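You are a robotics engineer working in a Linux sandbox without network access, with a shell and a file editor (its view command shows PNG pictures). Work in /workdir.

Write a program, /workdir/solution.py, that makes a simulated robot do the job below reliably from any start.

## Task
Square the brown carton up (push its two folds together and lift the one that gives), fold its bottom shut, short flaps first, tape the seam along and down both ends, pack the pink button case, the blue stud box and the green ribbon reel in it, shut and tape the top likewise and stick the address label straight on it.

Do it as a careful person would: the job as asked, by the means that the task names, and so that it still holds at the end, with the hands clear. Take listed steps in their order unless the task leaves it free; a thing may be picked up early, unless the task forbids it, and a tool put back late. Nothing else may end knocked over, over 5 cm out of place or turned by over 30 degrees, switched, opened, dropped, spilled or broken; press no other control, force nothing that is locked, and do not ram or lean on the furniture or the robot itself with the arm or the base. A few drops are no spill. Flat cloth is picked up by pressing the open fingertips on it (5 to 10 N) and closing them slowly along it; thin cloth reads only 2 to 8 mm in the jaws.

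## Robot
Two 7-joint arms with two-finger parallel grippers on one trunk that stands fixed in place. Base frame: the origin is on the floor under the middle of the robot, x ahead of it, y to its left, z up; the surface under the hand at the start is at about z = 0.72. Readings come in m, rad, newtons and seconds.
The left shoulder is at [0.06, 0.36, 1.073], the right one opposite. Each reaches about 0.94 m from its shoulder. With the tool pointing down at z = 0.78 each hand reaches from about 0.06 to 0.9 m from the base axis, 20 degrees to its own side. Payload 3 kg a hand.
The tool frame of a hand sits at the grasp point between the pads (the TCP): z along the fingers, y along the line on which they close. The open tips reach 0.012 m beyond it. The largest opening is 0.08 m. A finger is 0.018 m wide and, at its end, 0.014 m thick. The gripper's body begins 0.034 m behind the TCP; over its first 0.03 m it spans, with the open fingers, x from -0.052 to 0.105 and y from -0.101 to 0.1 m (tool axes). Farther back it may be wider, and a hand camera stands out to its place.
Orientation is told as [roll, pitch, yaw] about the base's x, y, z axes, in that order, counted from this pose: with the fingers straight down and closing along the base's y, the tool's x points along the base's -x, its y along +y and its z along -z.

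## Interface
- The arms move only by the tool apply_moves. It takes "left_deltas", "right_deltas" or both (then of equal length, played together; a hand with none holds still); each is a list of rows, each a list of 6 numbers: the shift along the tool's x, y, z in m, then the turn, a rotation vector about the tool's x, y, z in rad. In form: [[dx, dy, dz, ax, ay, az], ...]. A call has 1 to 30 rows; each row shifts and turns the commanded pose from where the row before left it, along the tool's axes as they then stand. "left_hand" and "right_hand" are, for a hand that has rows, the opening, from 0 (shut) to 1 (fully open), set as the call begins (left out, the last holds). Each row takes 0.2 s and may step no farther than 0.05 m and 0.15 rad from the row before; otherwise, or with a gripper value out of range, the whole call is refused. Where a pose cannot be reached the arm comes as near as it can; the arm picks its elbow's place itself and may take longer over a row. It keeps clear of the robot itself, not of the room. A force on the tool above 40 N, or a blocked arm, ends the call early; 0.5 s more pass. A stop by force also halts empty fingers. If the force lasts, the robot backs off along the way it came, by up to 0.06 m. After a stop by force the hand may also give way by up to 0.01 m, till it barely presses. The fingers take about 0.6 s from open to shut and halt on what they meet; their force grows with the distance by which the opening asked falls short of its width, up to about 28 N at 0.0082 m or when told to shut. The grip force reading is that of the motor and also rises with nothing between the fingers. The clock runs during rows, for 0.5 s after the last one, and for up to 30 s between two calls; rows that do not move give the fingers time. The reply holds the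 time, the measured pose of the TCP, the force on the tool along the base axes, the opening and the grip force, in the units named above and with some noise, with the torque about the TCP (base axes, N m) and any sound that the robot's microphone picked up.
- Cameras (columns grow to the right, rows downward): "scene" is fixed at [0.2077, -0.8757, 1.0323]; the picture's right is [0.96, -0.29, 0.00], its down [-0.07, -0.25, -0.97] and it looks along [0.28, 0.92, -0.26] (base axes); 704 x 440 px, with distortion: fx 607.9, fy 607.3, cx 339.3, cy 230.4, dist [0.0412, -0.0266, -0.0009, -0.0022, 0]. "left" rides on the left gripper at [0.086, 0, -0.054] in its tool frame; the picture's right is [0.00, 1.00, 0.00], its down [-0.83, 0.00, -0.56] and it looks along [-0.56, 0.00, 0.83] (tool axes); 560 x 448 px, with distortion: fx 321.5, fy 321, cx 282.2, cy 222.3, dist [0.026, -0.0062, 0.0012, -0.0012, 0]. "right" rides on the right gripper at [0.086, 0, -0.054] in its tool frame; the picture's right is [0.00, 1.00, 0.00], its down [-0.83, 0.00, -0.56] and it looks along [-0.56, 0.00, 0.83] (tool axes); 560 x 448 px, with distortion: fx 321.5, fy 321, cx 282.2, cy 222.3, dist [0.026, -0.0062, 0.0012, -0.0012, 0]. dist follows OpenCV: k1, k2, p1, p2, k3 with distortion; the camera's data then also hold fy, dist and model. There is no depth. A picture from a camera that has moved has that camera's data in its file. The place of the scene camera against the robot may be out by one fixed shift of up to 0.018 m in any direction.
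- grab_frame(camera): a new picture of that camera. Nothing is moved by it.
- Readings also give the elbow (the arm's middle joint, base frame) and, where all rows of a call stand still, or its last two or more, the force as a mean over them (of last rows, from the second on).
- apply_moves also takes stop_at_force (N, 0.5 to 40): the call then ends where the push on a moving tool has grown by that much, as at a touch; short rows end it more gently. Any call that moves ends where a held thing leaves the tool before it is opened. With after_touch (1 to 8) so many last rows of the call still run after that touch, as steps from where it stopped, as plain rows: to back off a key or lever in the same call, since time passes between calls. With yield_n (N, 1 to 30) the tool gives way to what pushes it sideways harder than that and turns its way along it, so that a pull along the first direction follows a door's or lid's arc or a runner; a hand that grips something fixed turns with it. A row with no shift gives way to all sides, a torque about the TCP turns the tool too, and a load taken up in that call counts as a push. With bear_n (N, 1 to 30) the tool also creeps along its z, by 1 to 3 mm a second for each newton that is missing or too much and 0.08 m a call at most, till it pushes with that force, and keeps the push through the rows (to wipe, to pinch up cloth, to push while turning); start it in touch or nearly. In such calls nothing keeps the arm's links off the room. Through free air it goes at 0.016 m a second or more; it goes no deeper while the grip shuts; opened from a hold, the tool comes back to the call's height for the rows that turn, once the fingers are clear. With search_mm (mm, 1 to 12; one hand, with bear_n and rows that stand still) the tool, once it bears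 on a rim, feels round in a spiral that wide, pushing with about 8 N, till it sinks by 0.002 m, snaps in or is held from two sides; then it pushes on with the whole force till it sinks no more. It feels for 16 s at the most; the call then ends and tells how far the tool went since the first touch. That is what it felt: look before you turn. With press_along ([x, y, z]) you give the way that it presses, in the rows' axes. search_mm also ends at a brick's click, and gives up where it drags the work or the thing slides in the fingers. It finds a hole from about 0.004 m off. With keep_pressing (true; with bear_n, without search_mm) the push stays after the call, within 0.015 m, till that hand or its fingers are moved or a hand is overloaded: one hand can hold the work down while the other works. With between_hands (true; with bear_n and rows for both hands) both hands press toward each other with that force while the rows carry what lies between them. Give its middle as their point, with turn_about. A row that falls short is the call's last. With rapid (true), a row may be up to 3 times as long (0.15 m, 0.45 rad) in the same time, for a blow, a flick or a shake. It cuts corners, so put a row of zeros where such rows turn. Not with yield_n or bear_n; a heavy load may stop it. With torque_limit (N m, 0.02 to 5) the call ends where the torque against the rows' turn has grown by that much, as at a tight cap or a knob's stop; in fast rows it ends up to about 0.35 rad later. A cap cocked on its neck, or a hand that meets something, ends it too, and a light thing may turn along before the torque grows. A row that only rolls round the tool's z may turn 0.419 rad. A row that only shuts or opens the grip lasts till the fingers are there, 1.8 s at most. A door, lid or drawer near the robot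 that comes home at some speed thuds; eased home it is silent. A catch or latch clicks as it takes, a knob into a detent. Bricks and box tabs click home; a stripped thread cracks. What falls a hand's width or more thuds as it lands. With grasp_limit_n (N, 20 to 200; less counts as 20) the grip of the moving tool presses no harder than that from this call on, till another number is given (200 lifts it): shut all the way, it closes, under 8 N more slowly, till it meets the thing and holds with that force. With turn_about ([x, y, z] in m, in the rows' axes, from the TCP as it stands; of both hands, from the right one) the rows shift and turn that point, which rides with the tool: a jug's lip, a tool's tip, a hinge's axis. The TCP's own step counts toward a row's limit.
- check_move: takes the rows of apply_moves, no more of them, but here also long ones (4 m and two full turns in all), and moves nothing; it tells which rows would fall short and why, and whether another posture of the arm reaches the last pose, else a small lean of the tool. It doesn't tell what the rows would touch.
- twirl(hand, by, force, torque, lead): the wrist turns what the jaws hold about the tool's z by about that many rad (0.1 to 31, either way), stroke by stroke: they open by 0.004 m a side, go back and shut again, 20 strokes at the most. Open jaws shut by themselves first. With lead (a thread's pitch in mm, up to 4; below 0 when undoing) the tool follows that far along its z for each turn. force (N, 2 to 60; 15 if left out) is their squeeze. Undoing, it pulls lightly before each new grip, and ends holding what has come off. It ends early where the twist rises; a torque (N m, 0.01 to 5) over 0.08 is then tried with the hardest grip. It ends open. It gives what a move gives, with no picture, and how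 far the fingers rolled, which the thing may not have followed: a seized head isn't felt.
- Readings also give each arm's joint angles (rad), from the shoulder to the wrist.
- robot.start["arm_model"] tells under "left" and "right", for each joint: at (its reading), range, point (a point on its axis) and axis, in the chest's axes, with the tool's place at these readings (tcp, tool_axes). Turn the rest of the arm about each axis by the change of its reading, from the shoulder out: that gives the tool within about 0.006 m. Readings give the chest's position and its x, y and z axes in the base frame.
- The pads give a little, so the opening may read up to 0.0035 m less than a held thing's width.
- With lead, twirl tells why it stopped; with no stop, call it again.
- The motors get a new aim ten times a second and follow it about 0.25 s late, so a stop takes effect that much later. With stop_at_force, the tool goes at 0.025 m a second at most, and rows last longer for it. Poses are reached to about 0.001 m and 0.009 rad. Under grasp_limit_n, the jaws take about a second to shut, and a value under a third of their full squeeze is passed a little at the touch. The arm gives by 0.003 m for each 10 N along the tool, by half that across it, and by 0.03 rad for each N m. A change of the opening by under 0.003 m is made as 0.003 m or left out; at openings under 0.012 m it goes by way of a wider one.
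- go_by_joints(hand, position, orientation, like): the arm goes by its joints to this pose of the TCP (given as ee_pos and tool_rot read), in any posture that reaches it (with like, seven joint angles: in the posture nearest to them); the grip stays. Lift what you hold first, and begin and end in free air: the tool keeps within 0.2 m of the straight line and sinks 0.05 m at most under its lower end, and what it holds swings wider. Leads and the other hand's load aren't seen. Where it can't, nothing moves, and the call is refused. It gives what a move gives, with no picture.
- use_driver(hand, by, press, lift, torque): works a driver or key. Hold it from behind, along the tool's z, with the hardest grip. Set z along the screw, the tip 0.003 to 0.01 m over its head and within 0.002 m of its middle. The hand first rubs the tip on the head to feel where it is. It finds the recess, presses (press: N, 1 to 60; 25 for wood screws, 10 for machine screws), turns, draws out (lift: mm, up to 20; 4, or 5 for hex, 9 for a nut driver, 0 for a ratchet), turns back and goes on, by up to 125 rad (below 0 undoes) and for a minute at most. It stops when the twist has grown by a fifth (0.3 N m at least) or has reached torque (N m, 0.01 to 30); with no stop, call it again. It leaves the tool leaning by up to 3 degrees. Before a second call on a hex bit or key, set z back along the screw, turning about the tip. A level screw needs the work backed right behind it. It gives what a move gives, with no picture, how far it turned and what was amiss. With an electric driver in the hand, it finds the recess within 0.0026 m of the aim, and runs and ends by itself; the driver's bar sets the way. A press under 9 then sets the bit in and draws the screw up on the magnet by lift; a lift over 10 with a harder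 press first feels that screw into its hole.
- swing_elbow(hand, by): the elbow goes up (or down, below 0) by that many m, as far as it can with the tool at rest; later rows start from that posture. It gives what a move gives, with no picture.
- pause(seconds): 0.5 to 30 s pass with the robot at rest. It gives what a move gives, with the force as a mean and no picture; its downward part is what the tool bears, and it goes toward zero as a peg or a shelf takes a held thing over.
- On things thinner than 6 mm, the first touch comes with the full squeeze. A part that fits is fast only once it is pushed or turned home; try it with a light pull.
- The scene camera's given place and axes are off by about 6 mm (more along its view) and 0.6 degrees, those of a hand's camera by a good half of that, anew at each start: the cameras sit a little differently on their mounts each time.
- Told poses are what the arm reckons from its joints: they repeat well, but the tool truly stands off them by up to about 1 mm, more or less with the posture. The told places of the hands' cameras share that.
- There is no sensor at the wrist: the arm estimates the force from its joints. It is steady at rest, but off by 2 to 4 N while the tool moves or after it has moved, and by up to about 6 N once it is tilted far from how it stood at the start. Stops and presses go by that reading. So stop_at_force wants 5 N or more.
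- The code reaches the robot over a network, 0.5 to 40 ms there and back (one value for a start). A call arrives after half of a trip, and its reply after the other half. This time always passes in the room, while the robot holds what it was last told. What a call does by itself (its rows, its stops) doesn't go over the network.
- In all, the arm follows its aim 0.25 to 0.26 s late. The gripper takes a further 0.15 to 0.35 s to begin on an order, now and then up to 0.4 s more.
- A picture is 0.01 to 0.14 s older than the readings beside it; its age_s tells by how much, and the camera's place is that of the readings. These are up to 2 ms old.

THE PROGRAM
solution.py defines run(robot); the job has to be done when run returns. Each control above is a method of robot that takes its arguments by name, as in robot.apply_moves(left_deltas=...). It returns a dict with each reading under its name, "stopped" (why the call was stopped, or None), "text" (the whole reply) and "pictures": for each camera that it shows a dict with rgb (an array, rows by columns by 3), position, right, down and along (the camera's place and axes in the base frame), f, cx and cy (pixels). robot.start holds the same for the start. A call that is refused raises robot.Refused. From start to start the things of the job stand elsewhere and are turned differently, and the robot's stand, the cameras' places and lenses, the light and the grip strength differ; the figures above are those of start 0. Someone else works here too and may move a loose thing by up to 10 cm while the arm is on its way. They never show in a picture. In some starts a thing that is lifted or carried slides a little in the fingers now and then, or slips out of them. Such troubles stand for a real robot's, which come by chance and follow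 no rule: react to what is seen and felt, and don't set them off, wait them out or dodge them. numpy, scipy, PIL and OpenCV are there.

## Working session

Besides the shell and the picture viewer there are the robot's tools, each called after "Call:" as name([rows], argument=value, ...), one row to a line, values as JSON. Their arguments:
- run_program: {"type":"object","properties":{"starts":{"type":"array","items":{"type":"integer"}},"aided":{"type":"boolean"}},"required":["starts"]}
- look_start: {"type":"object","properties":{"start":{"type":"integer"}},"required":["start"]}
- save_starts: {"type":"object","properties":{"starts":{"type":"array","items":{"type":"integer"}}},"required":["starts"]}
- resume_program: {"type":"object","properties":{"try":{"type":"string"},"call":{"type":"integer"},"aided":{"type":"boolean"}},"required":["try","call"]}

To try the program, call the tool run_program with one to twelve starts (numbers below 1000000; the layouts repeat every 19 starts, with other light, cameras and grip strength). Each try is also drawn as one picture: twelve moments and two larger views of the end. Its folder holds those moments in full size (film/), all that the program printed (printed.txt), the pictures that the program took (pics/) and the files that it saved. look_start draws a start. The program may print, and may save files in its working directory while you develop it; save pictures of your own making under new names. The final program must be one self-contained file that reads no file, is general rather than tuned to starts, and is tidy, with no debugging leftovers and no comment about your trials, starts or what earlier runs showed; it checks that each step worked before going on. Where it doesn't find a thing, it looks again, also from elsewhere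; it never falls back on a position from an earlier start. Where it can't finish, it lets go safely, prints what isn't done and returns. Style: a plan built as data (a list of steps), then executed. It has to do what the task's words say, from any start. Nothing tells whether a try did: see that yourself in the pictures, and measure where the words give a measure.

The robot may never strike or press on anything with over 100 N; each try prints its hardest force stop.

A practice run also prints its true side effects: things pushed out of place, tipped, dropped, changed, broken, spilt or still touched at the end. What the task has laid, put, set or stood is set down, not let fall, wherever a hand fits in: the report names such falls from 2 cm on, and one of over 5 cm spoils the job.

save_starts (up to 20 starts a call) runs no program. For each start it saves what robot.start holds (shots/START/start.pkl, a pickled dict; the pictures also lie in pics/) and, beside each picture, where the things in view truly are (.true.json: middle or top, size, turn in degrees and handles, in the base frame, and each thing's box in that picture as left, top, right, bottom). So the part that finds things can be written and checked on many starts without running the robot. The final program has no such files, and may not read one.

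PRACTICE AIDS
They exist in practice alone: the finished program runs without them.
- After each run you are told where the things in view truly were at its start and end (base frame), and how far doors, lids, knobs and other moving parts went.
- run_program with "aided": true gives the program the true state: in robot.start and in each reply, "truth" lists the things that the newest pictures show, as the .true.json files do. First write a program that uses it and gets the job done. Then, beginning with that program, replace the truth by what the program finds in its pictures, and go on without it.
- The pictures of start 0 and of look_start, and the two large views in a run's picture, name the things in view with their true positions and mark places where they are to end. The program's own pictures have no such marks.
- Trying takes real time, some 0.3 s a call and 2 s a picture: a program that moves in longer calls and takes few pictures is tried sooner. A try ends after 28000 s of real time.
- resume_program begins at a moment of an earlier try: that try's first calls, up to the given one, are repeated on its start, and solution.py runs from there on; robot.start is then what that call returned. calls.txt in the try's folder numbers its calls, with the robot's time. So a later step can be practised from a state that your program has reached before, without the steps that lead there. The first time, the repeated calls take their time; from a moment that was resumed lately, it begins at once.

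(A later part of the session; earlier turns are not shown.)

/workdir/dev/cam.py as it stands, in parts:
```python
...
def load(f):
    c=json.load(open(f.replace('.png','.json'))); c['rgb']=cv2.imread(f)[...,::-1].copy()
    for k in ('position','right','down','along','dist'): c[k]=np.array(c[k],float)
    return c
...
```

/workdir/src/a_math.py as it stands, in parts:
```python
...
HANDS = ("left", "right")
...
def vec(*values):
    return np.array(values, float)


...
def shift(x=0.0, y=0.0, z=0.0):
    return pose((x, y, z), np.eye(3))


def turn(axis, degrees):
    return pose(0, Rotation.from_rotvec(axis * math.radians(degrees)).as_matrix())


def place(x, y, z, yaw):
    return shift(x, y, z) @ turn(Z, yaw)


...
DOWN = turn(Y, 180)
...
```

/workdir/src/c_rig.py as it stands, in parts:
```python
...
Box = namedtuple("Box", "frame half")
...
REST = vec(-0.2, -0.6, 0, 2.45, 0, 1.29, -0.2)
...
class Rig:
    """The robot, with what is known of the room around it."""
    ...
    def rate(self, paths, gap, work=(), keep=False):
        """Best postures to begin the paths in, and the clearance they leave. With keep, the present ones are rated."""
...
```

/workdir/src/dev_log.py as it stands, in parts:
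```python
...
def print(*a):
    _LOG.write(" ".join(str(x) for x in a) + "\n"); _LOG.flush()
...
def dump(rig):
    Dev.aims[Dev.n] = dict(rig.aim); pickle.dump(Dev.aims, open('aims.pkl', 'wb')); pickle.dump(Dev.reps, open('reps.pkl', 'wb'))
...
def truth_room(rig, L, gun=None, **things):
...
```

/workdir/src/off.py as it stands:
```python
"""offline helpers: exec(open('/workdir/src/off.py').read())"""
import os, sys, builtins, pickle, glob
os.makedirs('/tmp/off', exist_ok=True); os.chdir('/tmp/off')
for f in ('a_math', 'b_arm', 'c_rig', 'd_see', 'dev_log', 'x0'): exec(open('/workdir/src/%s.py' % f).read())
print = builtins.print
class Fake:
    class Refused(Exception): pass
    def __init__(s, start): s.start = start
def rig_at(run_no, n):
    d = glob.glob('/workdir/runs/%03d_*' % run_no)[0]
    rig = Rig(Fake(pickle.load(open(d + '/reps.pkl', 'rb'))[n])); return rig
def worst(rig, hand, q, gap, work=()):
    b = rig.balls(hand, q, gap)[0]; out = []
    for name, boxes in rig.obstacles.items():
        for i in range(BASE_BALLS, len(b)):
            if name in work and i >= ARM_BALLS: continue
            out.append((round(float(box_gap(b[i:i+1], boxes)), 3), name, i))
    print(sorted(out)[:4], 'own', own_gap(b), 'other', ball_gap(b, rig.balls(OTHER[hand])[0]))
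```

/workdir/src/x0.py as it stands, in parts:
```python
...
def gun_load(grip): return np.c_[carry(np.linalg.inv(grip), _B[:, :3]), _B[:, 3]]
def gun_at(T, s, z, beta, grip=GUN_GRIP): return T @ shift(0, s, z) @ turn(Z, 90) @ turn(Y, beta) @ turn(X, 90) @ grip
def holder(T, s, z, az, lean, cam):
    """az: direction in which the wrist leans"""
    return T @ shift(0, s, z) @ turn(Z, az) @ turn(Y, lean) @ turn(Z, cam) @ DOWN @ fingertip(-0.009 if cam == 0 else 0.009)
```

Call:
run_program(starts=[10,11,12,13,14,15,16,17,18], aided=true)

```text
start 10: the program ran to its end; ended at 34 s after 29 calls; force stops 0; side effects: none; picture: runs/071_start10/film.png
truly, at the start (base frame, m): brown carton middle [0.42, -0.192, 0.722], turned -89.0 degrees; pink button case middle [0.397, 0.026, 0.735], turned 123.0 degrees; brown carton inside top [0.378, -0.193, 0.793], turned -89.0 degrees; blue stud box middle [0.521, 0.008, 0.736], turned 87.0 degrees; green ribbon reel middle [0.607, -0.193, 0.734], turned -64.0 degrees; address label middle [0.632, -0.01, 0.795], turned -94.0 degrees; brown carton back wall middle [0.423, -0.332, 0.731], turned to 178.0 degrees (shut 90.0, open 0.0); brown carton back bottom flap middle [0.339, -0.333, 0.731], turned to 0.0 degrees (shut 90.0, open 0.0); brown carton back top flap middle [0.506, -0.33, 0.731], turned to 0.0 degrees (shut 90.0, open 0.0); label feeder middle [0.658, -0.011, 0.757], turned -94.0 degrees; red tape gun middle [0.5, -0.569, 0.749], turned 6.0 degrees; brown carton front bottom flap middle [0.336, -0.194, 0.722], turned to 0.0 degrees (shut 90.0, open 0.0); brown carton front top flap middle [0.504, -0.19, 0.722], turned to 0.0 degrees (shut 90.0, open 0.0); brown carton left wall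 middle [0.419, -0.157, 0.728], turned to 2.0 degrees (shut 90.0, open 0.0); brown carton left bottom flap middle [0.339, -0.158, 0.728], turned to 0.0 degrees (shut 90.0, open 0.0); brown carton left top flap middle [0.499, -0.155, 0.728], turned to 0.0 degrees (shut 90.0, open 0.0)
truly, at the end (base frame, m): brown carton middle [0.42, -0.192, 0.722], turned -89.0 degrees; pink button case middle [0.397, 0.026, 0.735], turned 123.0 degrees; brown carton inside top [0.378, -0.193, 0.793], turned -89.0 degrees; blue stud box middle [0.521, 0.008, 0.736], turned 87.0 degrees; green ribbon reel middle [0.607, -0.193, 0.734], turned -64.0 degrees; address label middle [0.632, -0.01, 0.795], turned -94.0 degrees; brown carton back wall middle [0.423, -0.332, 0.731], turned to 178.0 degrees (shut 90.0, open 0.0); red tape gun middle [0.5, -0.569, 0.749], turned 6.0 degrees; brown carton back bottom flap middle [0.339, -0.333, 0.731], turned to 0.0 degrees (shut 90.0, open 0.0); brown carton back top flap middle [0.506, -0.33, 0.731], turned to 0.0 degrees (shut 90.0, open 0.0)
truly, parts that move: brown carton back wall turns from 90 (shut) to 0 (open) degrees: 178 at the start, 178 to 178 on the way, 178 at the end; brown carton back bottom flap turns from 90 (shut) to 0 (open) degrees: 0 at the start, 0 to 0 on the way, 0 at the end; brown carton back top flap turns from 90 (shut) to 0 (open) degrees: 0 at the start, 0 to 0 on the way, 0 at the end; brown carton front bottom flap turns from 90 (shut) to 0 (open) degrees: 0 at the start, 0 to 0 on the way, 0 at the end; brown carton front top flap turns from 90 (shut) to 0 (open) degrees: 0 at the start, 0 to 0 on the way, 0 at the end; brown carton left wall turns from 90 (shut) to 0 (open) degrees: 2 at the start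, 2 to 2 on the way, 2 at the end; brown carton left bottom flap turns from 90 (shut) to 0 (open) degrees: 0 at the start, 0 to 0 on the way, 0 at the end; brown carton left top flap turns from 90 (shut) to 0 (open) degrees: 0 at the start, 0 to 0 on the way, 0 at the end

start 11: the program ran to its end; ended at 34 s after 29 calls; force stops 0; side effects: none; picture: runs/071_start11/film.png
truly, at the start (base frame, m): brown carton middle [0.488, -0.144, 0.722], turned -88.0 degrees; pink button case middle [0.484, 0.016, 0.735], turned 172.0 degrees; brown carton inside top [0.446, -0.145, 0.793], turned -88.0 degrees; blue stud box middle [0.47, 0.094, 0.736], turned 172.0 degrees; green ribbon reel middle [0.654, -0.007, 0.734], turned 152.0 degrees; address label middle [0.697, 0.121, 0.795], turned -91.0 degrees; brown carton back top flap middle [0.576, -0.281, 0.731], turned to 0.0 degrees (shut 90.0, open 0.0); brown carton back wall middle [0.492, -0.284, 0.731], turned to 178.0 degrees (shut 90.0, open 0.0); red tape gun middle [0.555, -0.477, 0.749], turned 9.0 degrees; leaflet middle [0.843, -0.21, 0.853], turned -90.0 degrees; brown carton front top flap middle [0.572, -0.142, 0.722], turned to 0.0 degrees (shut 90.0, open 0.0); label feeder middle [0.723, 0.12, 0.757], turned -91.0 degrees; brown carton left top flap middle [0.567, -0.107, 0.728], turned to 0.0 degrees (shut 90.0, open 0.0); brown carton back bottom flap middle [0.408, -0.286, 0.731], turned to 0.0 degrees (shut 90.0, open 0.0); brown carton left wall middle [0.487, -0.109, 0.728], turned to 2.0 degrees (shut 90.0, open 0.0); brown carton front bottom flap middle [0.404, -0.146, 0.722], turned to 0.0 degrees (shut 90.0, open 0.0)
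truly, at the end (base frame, m): brown carton middle [0.488, -0.144, 0.722], turned -88.0 degrees; pink button case middle [0.484, 0.016, 0.735], turned 172.0 degrees; brown carton inside top [0.446, -0.145, 0.793], turned -88.0 degrees; blue stud box middle [0.47, 0.094, 0.736], turned 172.0 degrees; green ribbon reel middle [0.654, -0.007, 0.734], turned 152.0 degrees; address label middle [0.697, 0.121, 0.795], turned -91.0 degrees; red tape gun middle [0.555, -0.477, 0.749], turned 9.0 degrees; brown carton right bottom flap middle [0.413, -0.321, 0.724], turned to -0.0 degrees (shut 90.0, open 0.0); brown carton back bottom flap middle [0.408, -0.286, 0.731], turned to 0.0 degrees (shut 90.0, open 0.0); brown carton back wall middle [0.492, -0.284, 0.731], turned to 178.0 degrees (shut 90.0, open 0.0)
truly, parts that move: brown carton back top flap turns from 90 (shut) to 0 (open) degrees: 0 at the start, 0 to 0 on the way, 0 at the end; brown carton back wall turns from 90 (shut) to 0 (open) degrees: 178 at the start, 178 to 178 on the way, 178 at the end; brown carton front top flap turns from 90 (shut) to 0 (open) degrees: 0 at the start, 0 to 0 on the way, 0 at the end; brown carton left top flap turns from 90 (shut) to 0 (open) degrees: 0 at the start, 0 to 0 on the way, 0 at the end; brown carton back bottom flap turns from 90 (shut) to 0 (open) degrees: 0 at the start, 0 to 0 on the way, 0 at the end; brown carton left wall turns from 90 (shut) to 0 (open) degrees: 2 at the start, 2 to 2 on the way, 2 at the end; brown carton front bottom flap turns from 90 (shut) to 0 (open) degrees: 0 at the start, 0 to 0 on the way, 0 at the end; brown carton left bottom flap turns from 90 (shut) to 0 (open) degrees: 0 at the start, 0 to 0 on the way, 0 at the end

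start 12: the program ran to its end; ended at 34 s after 29 calls; force stops 0; side effects: none; picture: runs/071_start12/film.png
truly, at the start (base frame, m): brown carton middle [0.501, -0.203, 0.722], turned -77.0 degrees; pink button case middle [0.421, 0.045, 0.735], turned 63.0 degrees; brown carton inside top [0.46, -0.212, 0.793], turned -77.0 degrees; blue stud box middle [0.571, 0.022, 0.736], turned 23.0 degrees; green ribbon reel middle [0.675, -0.128, 0.734], turned -11.0 degrees; address label middle [0.696, 0.031, 0.795], turned -89.0 degrees; brown carton back bottom flap middle [0.45, -0.358, 0.731], turned to 0.0 degrees (shut 90.0, open 0.0); brown carton back wall middle [0.532, -0.339, 0.731], turned to 178.0 degrees (shut 90.0, open 0.0); red tape gun middle [0.539, -0.528, 0.749], turned 5.0 degrees; brown carton back top flap middle [0.614, -0.321, 0.731], turned to 0.0 degrees (shut 90.0, open 0.0); brown carton front bottom flap middle [0.419, -0.221, 0.722], turned to 0.0 degrees (shut 90.0, open 0.0); brown carton left bottom flap middle [0.415, -0.186, 0.728], turned to 0.0 degrees (shut 90.0, open 0.0); brown carton left wall middle [0.493, -0.169, 0.728], turned to 2.0 degrees (shut 90.0, open 0.0); brown carton front top flap middle [0.583, -0.184, 0.722], turned to 0.0 degrees (shut 90.0, open 0.0); label feeder middle [0.722, 0.031, 0.757], turned -89.0 degrees; brown carton left top flap middle [0.571, -0.151, 0.728], turned to 0.0 degrees (shut 90.0, open 0.0)
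truly, at the end (base frame, m): brown carton middle [0.501, -0.203, 0.722], turned -77.0 degrees; pink button case middle [0.421, 0.045, 0.735], turned 63.0 degrees; brown carton inside top [0.46, -0.212, 0.793], turned -77.0 degrees; blue stud box middle [0.571, 0.022, 0.736], turned 23.0 degrees; green ribbon reel middle [0.675, -0.128, 0.734], turned -11.0 degrees; address label middle [0.696, 0.031, 0.795], turned -89.0 degrees; brown carton back bottom flap middle [0.45, -0.358, 0.731], turned to 0.0 degrees (shut 90.0, open 0.0); red tape gun middle [0.539, -0.528, 0.749], turned 5.0 degrees; brown carton back wall middle [0.532, -0.339, 0.731], turned to 178.0 degrees (shut 90.0, open 0.0)
truly, parts that move: brown carton back bottom flap turns from 90 (shut) to 0 (open) degrees: 0 at the start, 0 to 0 on the way, 0 at the end; brown carton back wall turns from 90 (shut) to 0 (open) degrees: 178 at the start, 178 to 178 on the way, 178 at the end; brown carton back top flap turns from 90 (shut) to 0 (open) degrees: 0 at the start, 0 to 0 on the way, 0 at the end; brown carton front bottom flap turns from 90 (shut) to 0 (open) degrees: 0 at the start, 0 to 0 on the way, 0 at the end; brown carton left bottom flap turns from 90 (shut) to 0 (open) degrees: 0 at the start, 0 to 0 on the way, 0 at the end; brown carton left wall turns from 90 (shut) to 0 (open) degrees: 2 at the start, 2 to 2 on the way, 2 at the end; brown carton front top flap turns from 90 (shut) to 0 (open) degrees: 0 at the start, 0 to 0 on the way, 0 at the end; brown carton left top flap turns from 90 (shut) to 0 (open) degrees: 0 at the start, 0 to 0 on the way, 0 at the end

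start 13: the program ran to its end; ended at 33 s after 29 calls; force stops 0; side effects: none; picture: runs/071_start13/film.png
truly, at the start (base frame, m): brown carton middle [0.543, -0.217, 0.722], turned -67.0 degrees; pink button case middle [0.412, -0.007, 0.735], turned -36.0 degrees; brown carton inside top [0.504, -0.233, 0.793], turned -67.0 degrees; blue stud box middle [0.513, 0.033, 0.736], turned -110.0 degrees; green ribbon reel middle [0.687, -0.119, 0.734], turned -83.0 degrees; address label middle [0.649, 0.064, 0.795], turned -106.0 degrees; label feeder middle [0.674, 0.057, 0.757], turned -106.0 degrees; brown carton back bottom flap middle [0.521, -0.378, 0.731], turned to 0.0 degrees (shut 90.0, open 0.0); brown carton back wall middle [0.598, -0.345, 0.731], turned to 178.0 degrees (shut 90.0, open 0.0); red tape gun middle [0.569, -0.53, 0.749], turned 9.0 degrees; brown carton back top flap middle [0.675, -0.313, 0.731], turned to 0.0 degrees (shut 90.0, open 0.0); brown carton front bottom flap middle [0.466, -0.25, 0.722], turned to 0.0 degrees (shut 90.0, open 0.0); brown carton left bottom flap middle [0.456, -0.216, 0.728], turned to 0.0 degrees (shut 90.0, open 0.0); brown carton left wall middle [0.529, -0.184, 0.728], turned to 2.0 degrees (shut 90.0, open 0.0); brown carton front top flap middle [0.62, -0.184, 0.722], turned to 0.0 degrees (shut 90.0, open 0.0); brown carton left top flap middle [0.603, -0.153, 0.728], turned to 0.0 degrees (shut 90.0, open 0.0)
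truly, at the end (base frame, m): brown carton middle [0.543, -0.217, 0.722], turned -67.0 degrees; pink button case middle [0.412, -0.007, 0.735], turned -36.0 degrees; brown carton inside top [0.504, -0.233, 0.793], turned -67.0 degrees; blue stud box middle [0.513, 0.033, 0.736], turned -110.0 degrees; green ribbon reel middle [0.687, -0.119, 0.734], turned -83.0 degrees; address label middle [0.649, 0.064, 0.795], turned -106.0 degrees; brown carton back bottom flap middle [0.521, -0.378, 0.731], turned to 0.0 degrees (shut 90.0, open 0.0); red tape gun middle [0.569, -0.53, 0.749], turned 9.0 degrees
truly, parts that move: brown carton back bottom flap turns from 90 (shut) to 0 (open) degrees: 0 at the start, 0 to 0 on the way, 0 at the end; brown carton back wall turns from 90 (shut) to 0 (open) degrees: 178 at the start, 178 to 178 on the way, 178 at the end; brown carton back top flap turns from 90 (shut) to 0 (open) degrees: 0 at the start, 0 to 0 on the way, 0 at the end; brown carton front bottom flap turns from 90 (shut) to 0 (open) degrees: 0 at the start, 0 to 0 on the way, 0 at the end; brown carton left bottom flap turns from 90 (shut) to 0 (open) degrees: 0 at the start, 0 to 0 on the way, 0 at the end; brown carton left wall turns from 90 (shut) to 0 (open) degrees: 2 at the start, 2 to 2 on the way, 2 at the end; brown carton front top flap turns from 90 (shut) to 0 (open) degrees: 0 at the start, 0 to 0 on the way, 0 at the end; brown carton left top flap turns from 90 (shut) to 0 (open) degrees: 0 at the start, 0 to 0 on the way, 0 at the end

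start 14: the program ran to its end; ended at 34 s after 29 calls; force stops 0; side effects: none; picture: runs/071_start14/film.png
truly, at the start (base frame, m): brown carton middle [0.427, -0.12, 0.722], turned -90.0 degrees; pink button case middle [0.354, 0.155, 0.735], turned -18.0 degrees; brown carton inside top [0.385, -0.12, 0.793], turned -90.0 degrees; blue stud box middle [0.476, 0.058, 0.736], turned 97.0 degrees; green ribbon reel middle [0.59, -0.143, 0.734], turned -70.0 degrees; address label middle [0.557, 0.095, 0.795], turned -90.0 degrees; brown carton back top flap middle [0.511, -0.26, 0.731], turned to 0.0 degrees (shut 90.0, open 0.0); brown carton back wall middle [0.427, -0.26, 0.731], turned to 178.0 degrees (shut 90.0, open 0.0); label feeder middle [0.583, 0.095, 0.757], turned -90.0 degrees; brown carton back bottom flap middle [0.343, -0.26, 0.731], turned to 0.0 degrees (shut 90.0, open 0.0); red tape gun middle [0.461, -0.476, 0.749], turned 10.0 degrees; brown carton front top flap middle [0.511, -0.12, 0.722], turned to 0.0 degrees (shut 90.0, open 0.0); leaflet middle [0.743, -0.21, 0.853], turned -90.0 degrees; brown carton left top flap middle [0.507, -0.085, 0.728], turned to 0.0 degrees (shut 90.0, open 0.0); brown carton left wall middle [0.427, -0.085, 0.728], turned to 2.0 degrees (shut 90.0, open 0.0); brown carton front bottom flap middle [0.343, -0.12, 0.722], turned to 0.0 degrees (shut 90.0, open 0.0)
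truly, at the end (base frame, m): brown carton middle [0.427, -0.12, 0.722], turned -90.0 degrees; pink button case middle [0.354, 0.155, 0.735], turned -18.0 degrees; brown carton inside top [0.385, -0.12, 0.793], turned -90.0 degrees; blue stud box middle [0.476, 0.058, 0.736], turned 97.0 degrees; green ribbon reel middle [0.59, -0.143, 0.734], turned -70.0 degrees; address label middle [0.557, 0.095, 0.795], turned -90.0 degrees; red tape gun middle [0.461, -0.476, 0.749], turned 10.0 degrees; brown carton right wall middle [0.427, -0.295, 0.724], turned to 2.0 degrees (shut 90.0, open 0.0); blue thread cone middle [0.502, -0.66, 0.774], turned -90.0 degrees
truly, parts that move: brown carton back top flap turns from 90 (shut) to 0 (open) degrees: 0 at the start, 0 to 0 on the way, 0 at the end; brown carton back wall turns from 90 (shut) to 0 (open) degrees: 178 at the start, 178 to 178 on the way, 178 at the end; brown carton back bottom flap turns from 90 (shut) to 0 (open) degrees: 0 at the start, 0 to 0 on the way, 0 at the end; brown carton front top flap turns from 90 (shut) to 0 (open) degrees: 0 at the start, 0 to 0 on the way, 0 at the end; brown carton left top flap turns from 90 (shut) to 0 (open) degrees: 0 at the start, 0 to 0 on the way, 0 at the end; brown carton left wall turns from 90 (shut) to 0 (open) degrees: 2 at the start, 2 to 2 on the way, 2 at the end; brown carton front bottom flap turns from 90 (shut) to 0 (open) degrees: 0 at the start, 0 to 0 on the way, 0 at the end; brown carton left bottom flap turns from 90 (shut) to 0 (open) degrees: 0 at the start, 0 to 0 on the way, 0 at the end

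start 15: the program ran to its end; ended at 34 s after 29 calls; force stops 0; side effects: none; picture: runs/071_start15/film.png
truly, at the start (base frame, m): brown carton middle [0.361, -0.232, 0.722], turned -86.0 degrees; pink button case middle [0.326, -0.024, 0.735], turned -61.0 degrees; brown carton inside top [0.319, -0.235, 0.793], turned -86.0 degrees; blue stud box middle [0.443, -0.007, 0.736], turned 131.0 degrees; green ribbon reel middle [0.574, -0.21, 0.734], turned -80.0 degrees; address label middle [0.546, 0.005, 0.795], turned -92.0 degrees; red tape gun middle [0.448, -0.554, 0.749], turned 18.0 degrees; label feeder middle [0.572, 0.004, 0.757], turned -92.0 degrees; brown carton back top flap middle [0.454, -0.366, 0.731], turned to 0.0 degrees (shut 90.0, open 0.0); leaflet middle [0.743, -0.31, 0.853], turned -90.0 degrees; brown carton back wall middle [0.37, -0.372, 0.731], turned to 178.0 degrees (shut 90.0, open 0.0); brown carton front top flap middle [0.445, -0.227, 0.722], turned to 0.0 degrees (shut 90.0, open 0.0); brown carton left top flap middle [0.439, -0.192, 0.728], turned to 0.0 degrees (shut 90.0, open 0.0); brown carton back bottom flap middle [0.287, -0.377, 0.731], turned to 0.0 degrees (shut 90.0, open 0.0); brown carton left wall middle [0.359, -0.197, 0.728], turned to 2.0 degrees (shut 90.0, open 0.0); red thread cone middle [0.582, -0.718, 0.774], turned -90.0 degrees
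truly, at the end (base frame, m): brown carton middle [0.361, -0.232, 0.722], turned -86.0 degrees; pink button case middle [0.326, -0.024, 0.735], turned -61.0 degrees; brown carton inside top [0.319, -0.235, 0.793], turned -86.0 degrees; blue stud box middle [0.443, -0.007, 0.736], turned 131.0 degrees; green ribbon reel middle [0.574, -0.21, 0.734], turned -80.0 degrees; address label middle [0.546, 0.005, 0.795], turned -92.0 degrees; red tape gun middle [0.448, -0.554, 0.749], turned 18.0 degrees; brown carton back top flap middle [0.454, -0.366, 0.731], turned to 0.0 degrees (shut 90.0, open 0.0); brown carton back wall middle [0.37, -0.372, 0.731], turned to 178.0 degrees (shut 90.0, open 0.0); brown carton back bottom flap middle [0.287, -0.377, 0.731], turned to 0.0 degrees (shut 90.0, open 0.0)
truly, parts that move: brown carton back top flap turns from 90 (shut) to 0 (open) degrees: 0 at the start, 0 to 0 on the way, 0 at the end; brown carton back wall turns from 90 (shut) to 0 (open) degrees: 178 at the start, 178 to 178 on the way, 178 at the end; brown carton front top flap turns from 90 (shut) to 0 (open) degrees: 0 at the start, 0 to 0 on the way, 0 at the end; brown carton left top flap turns from 90 (shut) to 0 (open) degrees: 0 at the start, 0 to 0 on the way, 0 at the end; brown carton back bottom flap turns from 90 (shut) to 0 (open) degrees: 0 at the start, 0 to 0 on the way, 0 at the end; brown carton left wall turns from 90 (shut) to 0 (open) degrees: 2 at the start, 2 to 2 on the way, 2 at the end; brown carton front bottom flap turns from 90 (shut) to 0 (open) degrees: 0 at the start, 0 to 0 on the way, 0 at the end; brown carton left bottom flap turns from 90 (shut) to 0 (open) degrees: 0 at the start, 0 to 0 on the way, 0 at the end

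start 16: the program ran to its end; ended at 34 s after 29 calls; force stops 0; side effects: none; picture: runs/071_start16/film.png
truly, at the start (base frame, m): brown carton middle [0.397, -0.105, 0.722], turned -84.0 degrees; pink button case middle [0.308, 0.106, 0.735], turned -179.0 degrees; brown carton inside top [0.356, -0.11, 0.793], turned -84.0 degrees; blue stud box middle [0.413, 0.121, 0.736], turned 164.0 degrees; green ribbon reel middle [0.577, 0.012, 0.734], turned -59.0 degrees; address label middle [0.585, 0.147, 0.795], turned -80.0 degrees; leaflet middle [0.743, -0.16, 0.853], turned -90.0 degrees; label feeder middle [0.611, 0.152, 0.757], turned -80.0 degrees; brown carton back top flap middle [0.496, -0.235, 0.731], turned to 0.0 degrees (shut 90.0, open 0.0); red tape gun middle [0.463, -0.451, 0.749], turned 2.0 degrees; brown carton back wall middle [0.413, -0.244, 0.731], turned to 178.0 degrees (shut 90.0, open 0.0); brown carton front top flap middle [0.481, -0.096, 0.722], turned to 0.0 degrees (shut 90.0, open 0.0); brown carton left top flap middle [0.473, -0.062, 0.728], turned to 0.0 degrees (shut 90.0, open 0.0); red thread cone middle [0.582, -0.568, 0.774], turned -90.0 degrees; brown carton back bottom flap middle [0.33, -0.254, 0.731], turned to 0.0 degrees (shut 90.0, open 0.0); brown carton left wall middle [0.394, -0.07, 0.728], turned to 2.0 degrees (shut 90.0, open 0.0)
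truly, at the end (base frame, m): brown carton middle [0.397, -0.105, 0.722], turned -84.0 degrees; pink button case middle [0.308, 0.106, 0.735], turned -179.0 degrees; brown carton inside top [0.356, -0.11, 0.793], turned -84.0 degrees; blue stud box middle [0.413, 0.121, 0.736], turned 164.0 degrees; green ribbon reel middle [0.577, 0.012, 0.734], turned -59.0 degrees; address label middle [0.585, 0.147, 0.795], turned -80.0 degrees; red tape gun middle [0.463, -0.451, 0.749], turned 2.0 degrees; blue thread cone middle [0.502, -0.61, 0.774], turned -90.0 degrees; red thread cone middle [0.582, -0.568, 0.774], turned -90.0 degrees; rubber pad middle [0.412, -0.572, 0.724], turned -90.0 degrees
truly, parts that move: brown carton back top flap turns from 90 (shut) to 0 (open) degrees: 0 at the start, 0 to 0 on the way, 0 at the end; brown carton back wall turns from 90 (shut) to 0 (open) degrees: 178 at the start, 178 to 178 on the way, 178 at the end; brown carton front top flap turns from 90 (shut) to 0 (open) degrees: 0 at the start, 0 to 0 on the way, 0 at the end; brown carton left top flap turns from 90 (shut) to 0 (open) degrees: 0 at the start, 0 to 0 on the way, 0 at the end; brown carton back bottom flap turns from 90 (shut) to 0 (open) degrees: 0 at the start, 0 to 0 on the way, 0 at the end; brown carton left wall turns from 90 (shut) to 0 (open) degrees: 2 at the start, 2 to 2 on the way, 2 at the end; brown carton left bottom flap turns from 90 (shut) to 0 (open) degrees: 0 at the start, 0 to 0 on the way, 0 at the end; brown carton front bottom flap turns from 90 (shut) to 0 (open) degrees: 0 at the start, 0 to 0 on the way, 0 at the end

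start 17: the program ran to its end; ended at 34 s after 29 calls; force stops 0; side effects: none; picture: runs/071_start17/film.png
truly, at the start (base frame, m): pink button case middle [0.304, 0.114, 0.735], turned 92.0 degrees; brown carton inside top [0.325, -0.145, 0.793], turned -75.0 degrees; blue stud box middle [0.42, 0.055, 0.736], turned 4.0 degrees; green ribbon reel middle [0.578, -0.126, 0.734], turned -79.0 degrees; address label middle [0.602, 0.091, 0.795], turned -70.0 degrees; red tape gun middle [0.435, -0.452, 0.749], turned 11.0 degrees; brown carton right top flap middle [0.489, -0.281, 0.724], turned to -0.0 degrees (shut 90.0, open 0.0); leaflet middle [0.743, -0.21, 0.853], turned -90.0 degrees; label feeder middle [0.626, 0.1, 0.757], turned -70.0 degrees; brown carton back top flap middle [0.483, -0.246, 0.731], turned to 0.0 degrees (shut 90.0, open 0.0); red thread cone middle [0.582, -0.618, 0.774], turned -90.0 degrees; brown carton back wall middle [0.402, -0.268, 0.731], turned to 178.0 degrees (shut 90.0, open 0.0); blue thread cone middle [0.502, -0.66, 0.774], turned -90.0 degrees; brown carton back bottom flap middle [0.321, -0.291, 0.731], turned to 0.0 degrees (shut 90.0, open 0.0); yellow thread cone middle [0.582, -0.703, 0.774], turned -90.0 degrees; brown carton front top flap middle [0.446, -0.111, 0.722], turned to 0.0 degrees (shut 90.0, open 0.0)
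truly, at the end (base frame, m): brown carton middle [0.365, -0.133, 0.722], turned -75.0 degrees; pink button case middle [0.304, 0.114, 0.735], turned 92.0 degrees; brown carton inside top [0.325, -0.145, 0.793], turned -75.0 degrees; blue stud box middle [0.42, 0.055, 0.736], turned 4.0 degrees; green ribbon reel middle [0.578, -0.126, 0.734], turned -79.0 degrees; address label middle [0.602, 0.091, 0.795], turned -70.0 degrees; red tape gun middle [0.435, -0.452, 0.749], turned 11.0 degrees; brown carton back wall middle [0.402, -0.268, 0.731], turned to 178.0 degrees (shut 90.0, open 0.0); blue thread cone middle [0.502, -0.66, 0.774], turned -90.0 degrees
truly, parts that move: brown carton right top flap turns from 90 (shut) to 0 (open) degrees: -0 at the start, -0 to -0 on the way, -0 at the end; brown carton back top flap turns from 90 (shut) to 0 (open) degrees: 0 at the start, 0 to 0 on the way, 0 at the end; brown carton back wall turns from 90 (shut) to 0 (open) degrees: 178 at the start, 178 to 178 on the way, 178 at the end; brown carton back bottom flap turns from 90 (shut) to 0 (open) degrees: 0 at the start, 0 to 0 on the way, 0 at the end; brown carton front top flap turns from 90 (shut) to 0 (open) degrees: 0 at the start, 0 to 0 on the way, 0 at the end; brown carton left top flap turns from 90 (shut) to 0 (open) degrees: 0 at the start, 0 to 0 on the way, 0 at the end; brown carton left wall turns from 90 (shut) to 0 (open) degrees: 2 at the start, 2 to 2 on the way, 2 at the end; brown carton left bottom flap turns from 90 (shut) to 0 (open) degrees: 0 at the start, 0 to 0 on the way, 0 at the end

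start 18: the program ran to its end; ended at 34 s after 29 calls; force stops 0; side effects: none; picture: runs/071_start18/film.png
truly, at the start (base frame, m): brown carton middle [0.376, -0.201, 0.722], turned -56.0 degrees; pink button case middle [0.363, 0.0, 0.735], turned 105.0 degrees; brown carton inside top [0.341, -0.225, 0.793], turned -56.0 degrees; blue stud box middle [0.45, 0.062, 0.736], turned -97.0 degrees; green ribbon reel middle [0.546, -0.101, 0.734], turned -62.0 degrees; address label middle [0.538, 0.064, 0.795], turned -90.0 degrees; label feeder middle [0.564, 0.064, 0.757], turned -90.0 degrees; brown carton back top flap middle [0.524, -0.269, 0.731], turned to 0.0 degrees (shut 90.0, open 0.0); brown carton back wall middle [0.455, -0.316, 0.731], turned to 178.0 degrees (shut 90.0, open 0.0); leaflet middle [0.746, -0.242, 0.853], turned -91.0 degrees; red tape gun middle [0.45, -0.548, 0.749], turned 5.0 degrees; brown carton back bottom flap middle [0.386, -0.364, 0.731], turned to 0.0 degrees (shut 90.0, open 0.0); brown carton left top flap middle [0.422, -0.127, 0.728], turned to 0.0 degrees (shut 90.0, open 0.0); red thread cone middle [0.582, -0.668, 0.774], turned -90.0 degrees; brown carton front top flap middle [0.445, -0.153, 0.722], turned to 0.0 degrees (shut 90.0, open 0.0); brown carton front bottom flap middle [0.306, -0.248, 0.722], turned to 0.0 degrees (shut 90.0, open 0.0)
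truly, at the end (base frame, m): brown carton middle [0.376, -0.201, 0.722], turned -56.0 degrees; pink button case middle [0.363, 0.0, 0.735], turned 105.0 degrees; brown carton inside top [0.341, -0.225, 0.793], turned -56.0 degrees; blue stud box middle [0.45, 0.062, 0.736], turned -97.0 degrees; green ribbon reel middle [0.546, -0.101, 0.734], turned -62.0 degrees; address label middle [0.538, 0.064, 0.795], turned -90.0 degrees; red tape gun middle [0.45, -0.548, 0.749], turned 5.0 degrees; brown carton back bottom flap middle [0.386, -0.364, 0.731], turned to 0.0 degrees (shut 90.0, open 0.0); brown carton back wall middle [0.455, -0.316, 0.731], turned to 178.0 degrees (shut 90.0, open 0.0)
truly, parts that move: brown carton back top flap turns from 90 (shut) to 0 (open) degrees: 0 at the start, 0 to 0 on the way, 0 at the end; brown carton back wall turns from 90 (shut) to 0 (open) degrees: 178 at the start, 178 to 178 on the way, 178 at the end; brown carton back bottom flap turns from 90 (shut) to 0 (open) degrees: 0 at the start, 0 to 0 on the way, 0 at the end; brown carton left top flap turns from 90 (shut) to 0 (open) degrees: 0 at the start, 0 to 0 on the way, 0 at the end; brown carton front top flap turns from 90 (shut) to 0 (open) degrees: 0 at the start, 0 to 0 on the way, 0 at the end; brown carton front bottom flap turns from 90 (shut) to 0 (open) degrees: 0 at the start, 0 to 0 on the way, 0 at the end; brown carton left wall turns from 90 (shut) to 0 (open) degrees: 2 at the start, 2 to 2 on the way, 2 at the end; brown carton left bottom flap turns from 90 (shut) to 0 (open) degrees: 0 at the start, 0 to 0 on the way, 0 at the end
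```

```bash
cd /workdir; cat > /tmp/t.py <<'EOF'
import pickle, glob, json
out = {}
for k in range(19):
    d = glob.glob(f'/workdir/runs/07[01]_start{k}')[0]; t = pickle.load(open(d + '/truth.pkl', 'rb'))
    for f in glob.glob(f'/workdir/shots/{k}/pics/*.true.json'):
        for th in json.load(open(f))['things']: t.setdefault(th['name'], th)
    out[k] = t
    g = lambda n: '%.3f %.3f %4.0f' % (*t[n]['centre'][:2], t[n]['yaw']) if n in t else '      ---       '
    print('%2d' % k, ' | '.join(g(n) for n in ('leaflet', 'brown carton', 'red tape gun', 'green ribbon reel', 'pink button case', 'blue stud box', 'label feeder')))
pickle.dump(out, open('/workdir/src/truth19.pkl', 'wb'))
print(sorted({n for t in out.values() for n in t if not n.startswith('brown')}))
EOF
python3 /tmp/t.py; ls runs/070_start0/pics; cat runs/070_start*/log.txt
```

```text
 0 0.743 -0.210  -90 | 0.427 -0.120  -90 | 0.461 -0.476   10 | 0.607 -0.040  -70 | 0.303 0.100   17 | 0.452 0.155 -157 | 0.583 0.095  -90
 1 0.793 -0.160  -90 | 0.431 -0.106  -76 | 0.504 -0.430    3 | 0.608 -0.098 -102 | 0.371 0.165   65 | 0.483 0.107  115 | 0.656 0.147 -110
 2 0.730 -0.221  -90 | 0.419 -0.117  -93 | 0.437 -0.456   14 | 0.580 -0.076   78 | 0.354 0.129   -8 | 0.460 0.068  -85 | 0.577 0.103  -94
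 3 0.743 -0.260  -90 | 0.400 -0.169 -107 | 0.456 -0.520    8 | 0.598 -0.111  -60 | 0.341 0.030   -7 | 0.443 0.041 -101 | 0.644 0.050  -71
 4 0.793 -0.160  -90 | 0.477 -0.091 -113 | 0.505 -0.428    8 | 0.657 0.010  -70 | 0.377 0.191 -152 | 0.482 0.138   89 | 0.665 0.155  -91
 5 0.743 -0.310  -90 | 0.341 -0.205  -83 | 0.454 -0.579   10 | 0.556 -0.167   62 | 0.384 -0.016 -114 | 0.486 -0.025  -95 | 0.625 0.021  -93
 6 0.743 -0.160  -90 | 0.436 -0.077  -85 | 0.555 -0.458   -2 | 0.607 0.010  -70 | 0.322 0.160   89 | 0.411 0.108  -97 | 0.588 0.151 -103
 7 0.844 -0.202  -90 | 0.516 -0.107  -86 | 0.549 -0.463    8 | 0.697 -0.033  -74 | 0.417 0.127  147 | 0.518 0.065  108 | 0.695 0.110  -86
 8 0.743 -0.110  -90 | 0.363 -0.041  -88 | 0.467 -0.401    3 | 0.577 -0.101   -7 | 0.306 0.150   86 | 0.434 0.137  -11 | 0.578 0.191 -106
 9 0.828 -0.256  -94 | 0.486 -0.144  -63 | 0.534 -0.490    9 | 0.469 0.142  -72 | 0.441 0.038   51 | 0.583 0.060   79 | 0.729 0.104  -90
10 0.793 -0.310  -90 | 0.420 -0.192  -89 | 0.500 -0.569    6 | 0.607 -0.193  -64 | 0.397 0.026  123 | 0.521 0.008   87 | 0.658 -0.011  -94
11 0.843 -0.210  -90 | 0.488 -0.144  -88 | 0.555 -0.477    9 | 0.654 -0.007  152 | 0.484 0.016  172 | 0.470 0.094  172 | 0.723 0.120  -91
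12 0.843 -0.260  -90 | 0.501 -0.203  -77 | 0.539 -0.528    5 | 0.675 -0.128  -11 | 0.421 0.045   63 | 0.571 0.022   23 | 0.722 0.031  -89
13 0.843 -0.260  -90 | 0.543 -0.217  -67 | 0.569 -0.530    9 | 0.687 -0.119  -83 | 0.412 -0.007  -36 | 0.513 0.033 -110 | 0.674 0.057 -106
14 0.743 -0.210  -90 | 0.427 -0.120  -90 | 0.461 -0.476   10 | 0.590 -0.143  -70 | 0.354 0.155  -18 | 0.476 0.058   97 | 0.583 0.095  -90
15 0.743 -0.310  -90 | 0.361 -0.232  -86 | 0.448 -0.554   18 | 0.574 -0.210  -80 | 0.326 -0.024  -61 | 0.443 -0.007  131 | 0.572 0.004  -92
16 0.743 -0.160  -90 | 0.397 -0.105  -84 | 0.463 -0.451    2 | 0.577 0.012  -59 | 0.308 0.106 -179 | 0.413 0.121  164 | 0.611 0.152  -80
17 0.743 -0.210  -90 | 0.365 -0.133  -75 | 0.435 -0.452   11 | 0.578 -0.126  -79 | 0.304 0.114   92 | 0.420 0.055    4 | 0.626 0.100  -70
18 0.746 -0.242  -91 | 0.376 -0.201  -56 | 0.450 -0.548    5 | 0.546 -0.101  -62 | 0.363 0.000  105 | 0.450 0.062  -97 | 0.564 0.064  -90
['address label', 'blue stud box', 'blue thread cone', 'door lever', 'green ribbon reel', 'label feeder', 'leaflet', 'pink button case', 'red tape gun', 'red thread cone', 'rubber pad', 'yellow thread cone']
000_left.json
000_left.png
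000_right.json
000_right.png
000_scene.json
000_scene.png
005_left.json
005_left.png
008_left.json
008_left.png
012_left.json
012_left.png
015_left.json
015_left.png
020_right.json
020_right.png
024_right.json
024_right.png
026_right.json
026_right.png
030_right.json
030_right.png
035_scene.json
035_scene.png
```

```bash
cd /workdir/src; cat > /tmp/t.py <<'EOF'
exec(open('/workdir/src/off.py').read())
rig = Rig(Fake(pickle.load(open('/workdir/shots/0/start.pkl', 'rb'))))
for h in HANDS: rig.reading[h + '_joint angles'] = REST
rig.reading['left_joint angles'] = REST + vec(0.9,0,0,0,0,0,0)
grips = {c + str(p): shift(-0.182, 0.033, 0.003) @ turn(Y, -p) @ turn(Z, a) @ DOWN for c, a in (('a', 0), ('b', 180)) for p in (0, 15)}
ST = ((.15, 0.04, 97), (.1175, -.05, 97), (.1175, 0, 97), (.1085, .009, 92), (.09, .009, 90), (0.0, .009, 55), (-.1085, .009, 40), (-.1175, 0, 40), (-.1175, -.05, 40), (-.1175, -.05, 58), (-.14, -.02, 58))
for name, grip in grips.items():
  rig.load['right'] = gun_load(grip)
  for flip, cxs in ((180, (0.46, 0.5, 0.54)),):
    for cx in cxs:
      line = ''
      for cy in (-0.08, -0.18, -0.28):
        for yaw in (-30, -15, 0, 15, 30):
            truth_room(rig, (0.743, cy - 0.04), feeder=(0.58, cy + 0.27, -90)); r = 1
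            for hgt in (0.1008, 0.1688):
                C = place(cx, cy, 0.72, yaw); T = C @ shift(z=hgt) @ turn(Z, flip)
                rig.obstacles['carton'] = [Box(C @ shift(z=hgt / 2), vec(0.074, 0.1085, hgt / 2))]
                r = min(r, rig.rate({'right': [gun_at(T, *p, grip) for p in ST]}, 0.022, ('carton',))[0])
                if r == -1: break
            line += '  - ' if r == -1 else '%4.0f' % (r * 1000)
        line += ' |'
      print('%-4s' % name, flip, cx, line, flush=True)
EOF
time python3 /tmp/t.py
```

```text
a0   180 0.46   -   -   -   -   -  |  -   -   -   -   -  |  -   -   -   -   -  |
a0   180 0.5   -   -   -   -   -  |  -   -   -   -   -  |  -   -   -   -   -  |
a0   180 0.54   -   -4  -   -   -  |  -   -   -   -   -  |  -   -   -   -   -  |
a15  180 0.46   -   -   -   -   -  |  -   -   -   -   -  |  -   -   -   -   -  |
a15  180 0.5   -   -   -   -   -  |  -   -   -   -   -  |  -   -   -   -   -  |
a15  180 0.54   -  -37  -   -   -  |  -   -   -   -   -  |  -   -   -   -   -  |
b0   180 0.46   -   -   -   -   -  |  -   -   -   -   -  |  -   -   -   -   -  |
b0   180 0.5   -   -   -   -   -  |  -   -   -   -   -  |  -   -   -   -   -  |
b0   180 0.54   -   -   -   -   -  |  -   -   -   -   -  |  -   -   -   -   -  |
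b15  180 0.46   -   -   -   -   -  |  -   -   -   -   -  |  -   -   -   -   -  |
b15  180 0.5   -   -   -   -   -  |  -   -   -   -   -  |  -   -   -   -   -  |
b15  180 0.54   -   -   -   -   -  |  -   -   -   -   -  |  -   -   -   -   -  |
real	0m4.095s
user	0m3.682s
sys	0m0.440s
```

```bash
cd /workdir/src; cat > /tmp/t.py <<'EOF'
exec(open('/workdir/src/off.py').read())
rig = Rig(Fake(pickle.load(open('/workdir/shots/0/start.pkl', 'rb'))))
for h in HANDS: rig.reading[h + '_joint angles'] = REST
rig.reading['left_joint angles'] = REST + vec(0.9,0,0,0,0,0,0)
grips = {c + str(p): shift(-0.182, 0.033, 0.003) @ turn(Y, -p) @ turn(Z, a) @ DOWN for c, a in (('a', 0), ('b', 180)) for p in (0, 15)}
ST = ((.15, 0.04, 97), (.1175, -.05, 97), (.1175, 0, 97), (.1085, .009, 92), (.09, .009, 90), (0.0, .009, 55), (-.1085, .009, 40), (-.1175, 0, 40), (-.1175, -.05, 40), (-.1175, -.05, 58), (-.14, -.02, 58))
for name, grip in grips.items():
  rig.load['right'] = gun_load(grip)
  for flip, cxs in ((0, (0.38, 0.42, 0.46, 0.5)),):
    for cx in cxs:
      line = ''
      for cy in (0.0, -0.08, -0.18, -0.28):
        for yaw in (-75, -60, -45, -30, -15, 0):
            truth_room(rig, (max(0.743, cx + 0.3), cy - 0.04), feeder=(0.58, cy + 0.27, -90)); r = 1
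            for hgt in (0.1008, 0.1688):
                C = place(cx, cy, 0.72, yaw); T = C @ shift(z=hgt) @ turn(Z, flip)
                rig.obstacles['carton'] = [Box(C @ shift(z=hgt / 2), vec(0.074, 0.1085, hgt / 2))]
                r = min(r, rig.rate({'right': [gun_at(T, *p, grip) for p in ST]}, 0.022, ('carton',))[0])
                if r == -1: break
            line += '  - ' if r == -1 else '%4.0f' % (r * 1000)
        line += ' |'
      print('%-4s' % name, flip, '%.2f' % cx, line, flush=True)
EOF
time python3 /tmp/t.py
```

```text
a0   0 0.38   -   -   46  27  -7 -18 |  -  -29  31  34   7 -26 |  -  -25  23  34  49  20 | -58  10  48  34  51  55 |
a0   0 0.42   -   42  24  21  -   -  |  -    9  24  21  28  -8 |  -   11  24  21  28  37 | -25  34  24  21  28  43 |
a0   0 0.46   -   25   6  -   -   -  |  -   25   6   3  16  -  | -19  25   6   3  16  25 |  17  25   6   3  16  25 |
a0   0 0.50   43  25  -   -   -   -  |  43  25   6  -   -   -  |  43  25   6   3  16  19 |  43  25   6   3  16  16 |
a15  0 0.38   -   -   42  27  -7  -  |  -   -   35  34   7 -26 |  -  -67  27  34  49  20 |  -    6  48  34  51  73 |
a15  0 0.42   -   -   40  29  -   -  |  -   -   46  29  28  -8 |  -  -12  48  29  28  37 | -69  38  48  29  28  56 |
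a15  0 0.46   -   59  43  -   -   -  |  -   44  43  29  -   -  |  -   49  43  29  20  31 |  -4  59  43  29  20  31 |
a15  0 0.50   -   59  -   -   -   -  |  -   51  43  -   -   -  | -18  45  43  29  -   19 |  42  59  43  29  20  19 |
b0   0 0.38   -   -   46  27  -7 -18 |  -   -   19  17   7 -26 |  -  -22 -35  34  49  20 |  -  -57  22  34  40  30 |
b0   0 0.42   -   -   24  21  -   -  |  -   -   24  21  28  -8 |  -    6  -2  21  28  34 | -24 -29  24  21  28  26 |
b0   0 0.46   -   25   6  -   -   -  |  -   25   6   3  16  -  |  -   21   6   3  16  25 |  10   3   6   3  16  10 |
b0   0 0.50   43  25  -   -   -   -  |  -   25   6  -   -   -  |  43  25   6   3  16  14 |  30  25   6   3  16 -19 |
b15  0 0.38   -   -   -   27  -7  -  |  -   -   34  24   7 -26 |  -   -  -21  34  49  20 |  -  -37  21  34  51  38 |
b15  0 0.42   -   -   48  29  -   -  |  -   -   47  29  28  -8 |  -   -    7  29  28  37 |  -  -16  48  29  28  45 |
b15  0 0.46   -   -   43  -   -   -  |  -   -   43  29  -   -  |  -   44  40  29  20  31 |  19  11  43  29  20  27 |
b15  0 0.50   -   59  -   -   -   -  |  -   59  43  -   -   -  |  -   57  43  29  -   19 |  43  43  43  29  20  16 |
real	1m35.457s
user	1m22.783s
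sys	0m12.549s
```

```bash
cd /workdir/src; cat > /tmp/t.py <<'EOF'
exec(open('/workdir/src/off.py').read())
rig = Rig(Fake(pickle.load(open('/workdir/shots/0/start.pkl', 'rb'))))
for h in HANDS: rig.reading[h + '_joint angles'] = REST
grips = {c + str(p): shift(-0.182, 0.033, 0.003) @ turn(Y, -p) @ turn(Z, a) @ DOWN for c, a in (('a', 0),) for p in (int(sys.argv[1]),)}
ST = ((.15, 0.04, 97), (.1175, -.05, 97), (.1175, 0, 97), (.1085, .009, 92), (.095, .009, 92))
HS = [(s, az, lean, cam) for s in (-0.07, -0.04) for az, lean in ((135, 45), (135, 30), (225, 30), (225, 45), (250, 20)) for cam in (0, 180)]
for name, grip in grips.items():
  rig.load['right'] = gun_load(grip)
  for cx, cy, yaw in ((0.4, -0.08, -45), (0.4, -0.18, -45), (0.4, -0.28, -45), (0.4, -0.08, -30), (0.4, -0.18, -30), (0.4, -0.28, -30), (0.46, -0.18, -45), (0.46, -0.18, -60), (0.46, -0.28, -45)):
            truth_room(rig, (max(0.743, cx + 0.36), cy - 0.04), feeder=(0.58, cy + 0.27, -90)); out = []
            for hs in HS:
              r = 1
              for hgt in (0.1008, 0.1688):
                C = place(cx, cy, 0.72, yaw); T = C @ shift(z=hgt)
                rig.obstacles['carton'] = [Box(C @ shift(z=hgt / 2), vec(0.074, 0.1085, hgt / 2))]
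                H = lambda z: holder(T, hs[0], z, *hs[1:])
                r = min(r, rig.rate({'right': [gun_at(T, *p, grip) for p in ST], 'left': [H(0.07)] + [H(0)] * 3 + [H(0.06)]}, 0.05, ('carton',))[0])
                if r < 0.01: break
              out.append((round(r * 1000), hs))
            print(name, cx, cy, yaw, sorted(out)[::-1][:4], flush=True)
EOF
(python3 /tmp/t.py 0 > /tmp/o0.txt &  python3 /tmp/t.py 15 > /tmp/o15.txt; wait); cat /tmp/o0.txt /tmp/o15.txt
```

```text
a0 0.4 -0.08 -45 [(48, (-0.04, 225, 45, 180)), (48, (-0.04, 225, 30, 180)), (48, (-0.07, 250, 20, 180)), (48, (-0.07, 225, 45, 180))]
a0 0.4 -0.18 -45 [(48, (-0.04, 225, 30, 180)), (48, (-0.07, 250, 20, 180)), (45, (-0.07, 225, 30, 180)), (41, (-0.04, 250, 20, 180))]
a0 0.4 -0.28 -45 [(39, (-0.04, 225, 30, 180)), (34, (-0.04, 250, 20, 180)), (32, (-0.07, 135, 45, 180)), (32, (-0.07, 135, 45, 0))]
a0 0.4 -0.08 -30 [(29, (-0.04, 250, 20, 180)), (29, (-0.04, 225, 45, 180)), (29, (-0.04, 225, 45, 0)), (29, (-0.04, 225, 30, 180))]
a0 0.4 -0.18 -30 [(29, (-0.04, 250, 20, 180)), (29, (-0.04, 225, 30, 180)), (29, (-0.07, 225, 30, 180)), (29, (-0.07, 225, 30, 0))]
a0 0.4 -0.28 -30 [(29, (-0.07, 135, 45, 180)), (22, (-0.07, 135, 30, 180)), (17, (-0.04, 135, 45, 180)), (13, (-0.04, 225, 30, 180))]
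a0 0.46 -0.18 -45 [(48, (-0.04, 225, 45, 180)), (48, (-0.07, 225, 45, 180)), (48, (-0.07, 225, 45, 0)), (46, (-0.07, 225, 30, 180))]
a0 0.46 -0.18 -60 [(74, (-0.07, 225, 30, 180)), (67, (-0.04, 225, 30, 180)), (66, (-0.07, 225, 45, 180)), (62, (-0.04, 225, 45, 180))]
a0 0.46 -0.28 -45 [(40, (-0.04, 225, 45, 180)), (40, (-0.04, 225, 45, 0)), (39, (-0.04, 225, 30, 180)), (32, (-0.07, 135, 45, 180))]
a15 0.4 -0.08 -45 [(48, (-0.04, 225, 45, 180)), (48, (-0.04, 225, 30, 180)), (48, (-0.07, 250, 20, 180)), (48, (-0.07, 225, 45, 180))]
a15 0.4 -0.18 -45 [(48, (-0.04, 225, 45, 180)), (48, (-0.04, 225, 30, 180)), (48, (-0.07, 225, 30, 180)), (45, (-0.07, 225, 30, 0))]
a15 0.4 -0.28 -45 [(42, (-0.07, 135, 45, 180)), (41, (-0.04, 225, 30, 180)), (39, (-0.04, 250, 20, 180)), (36, (-0.07, 135, 45, 0))]
a15 0.4 -0.08 -30 [(29, (-0.04, 250, 20, 180)), (29, (-0.04, 225, 45, 180)), (29, (-0.04, 225, 45, 0)), (29, (-0.04, 225, 30, 180))]
a15 0.4 -0.18 -30 [(29, (-0.04, 250, 20, 180)), (29, (-0.04, 225, 30, 180)), (29, (-0.07, 225, 30, 180)), (29, (-0.07, 225, 30, 0))]
a15 0.4 -0.28 -30 [(29, (-0.04, 225, 30, 180)), (29, (-0.07, 135, 45, 180)), (26, (-0.07, 135, 30, 180)), (24, (-0.07, 250, 20, 0))]
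a15 0.46 -0.18 -45 [(48, (-0.04, 225, 45, 180)), (48, (-0.04, 225, 30, 180)), (48, (-0.07, 225, 45, 180)), (48, (-0.07, 225, 45, 0))]
a15 0.46 -0.18 -60 [(78, (-0.07, 225, 30, 180)), (66, (-0.07, 225, 45, 180)), (65, (-0.04, 225, 30, 180)), (62, (-0.04, 225, 45, 180))]
a15 0.46 -0.28 -45 [(43, (-0.04, 225, 45, 180)), (42, (-0.04, 225, 45, 0)), (42, (-0.07, 135, 45, 180)), (36, (-0.07, 135, 45, 0))]
```

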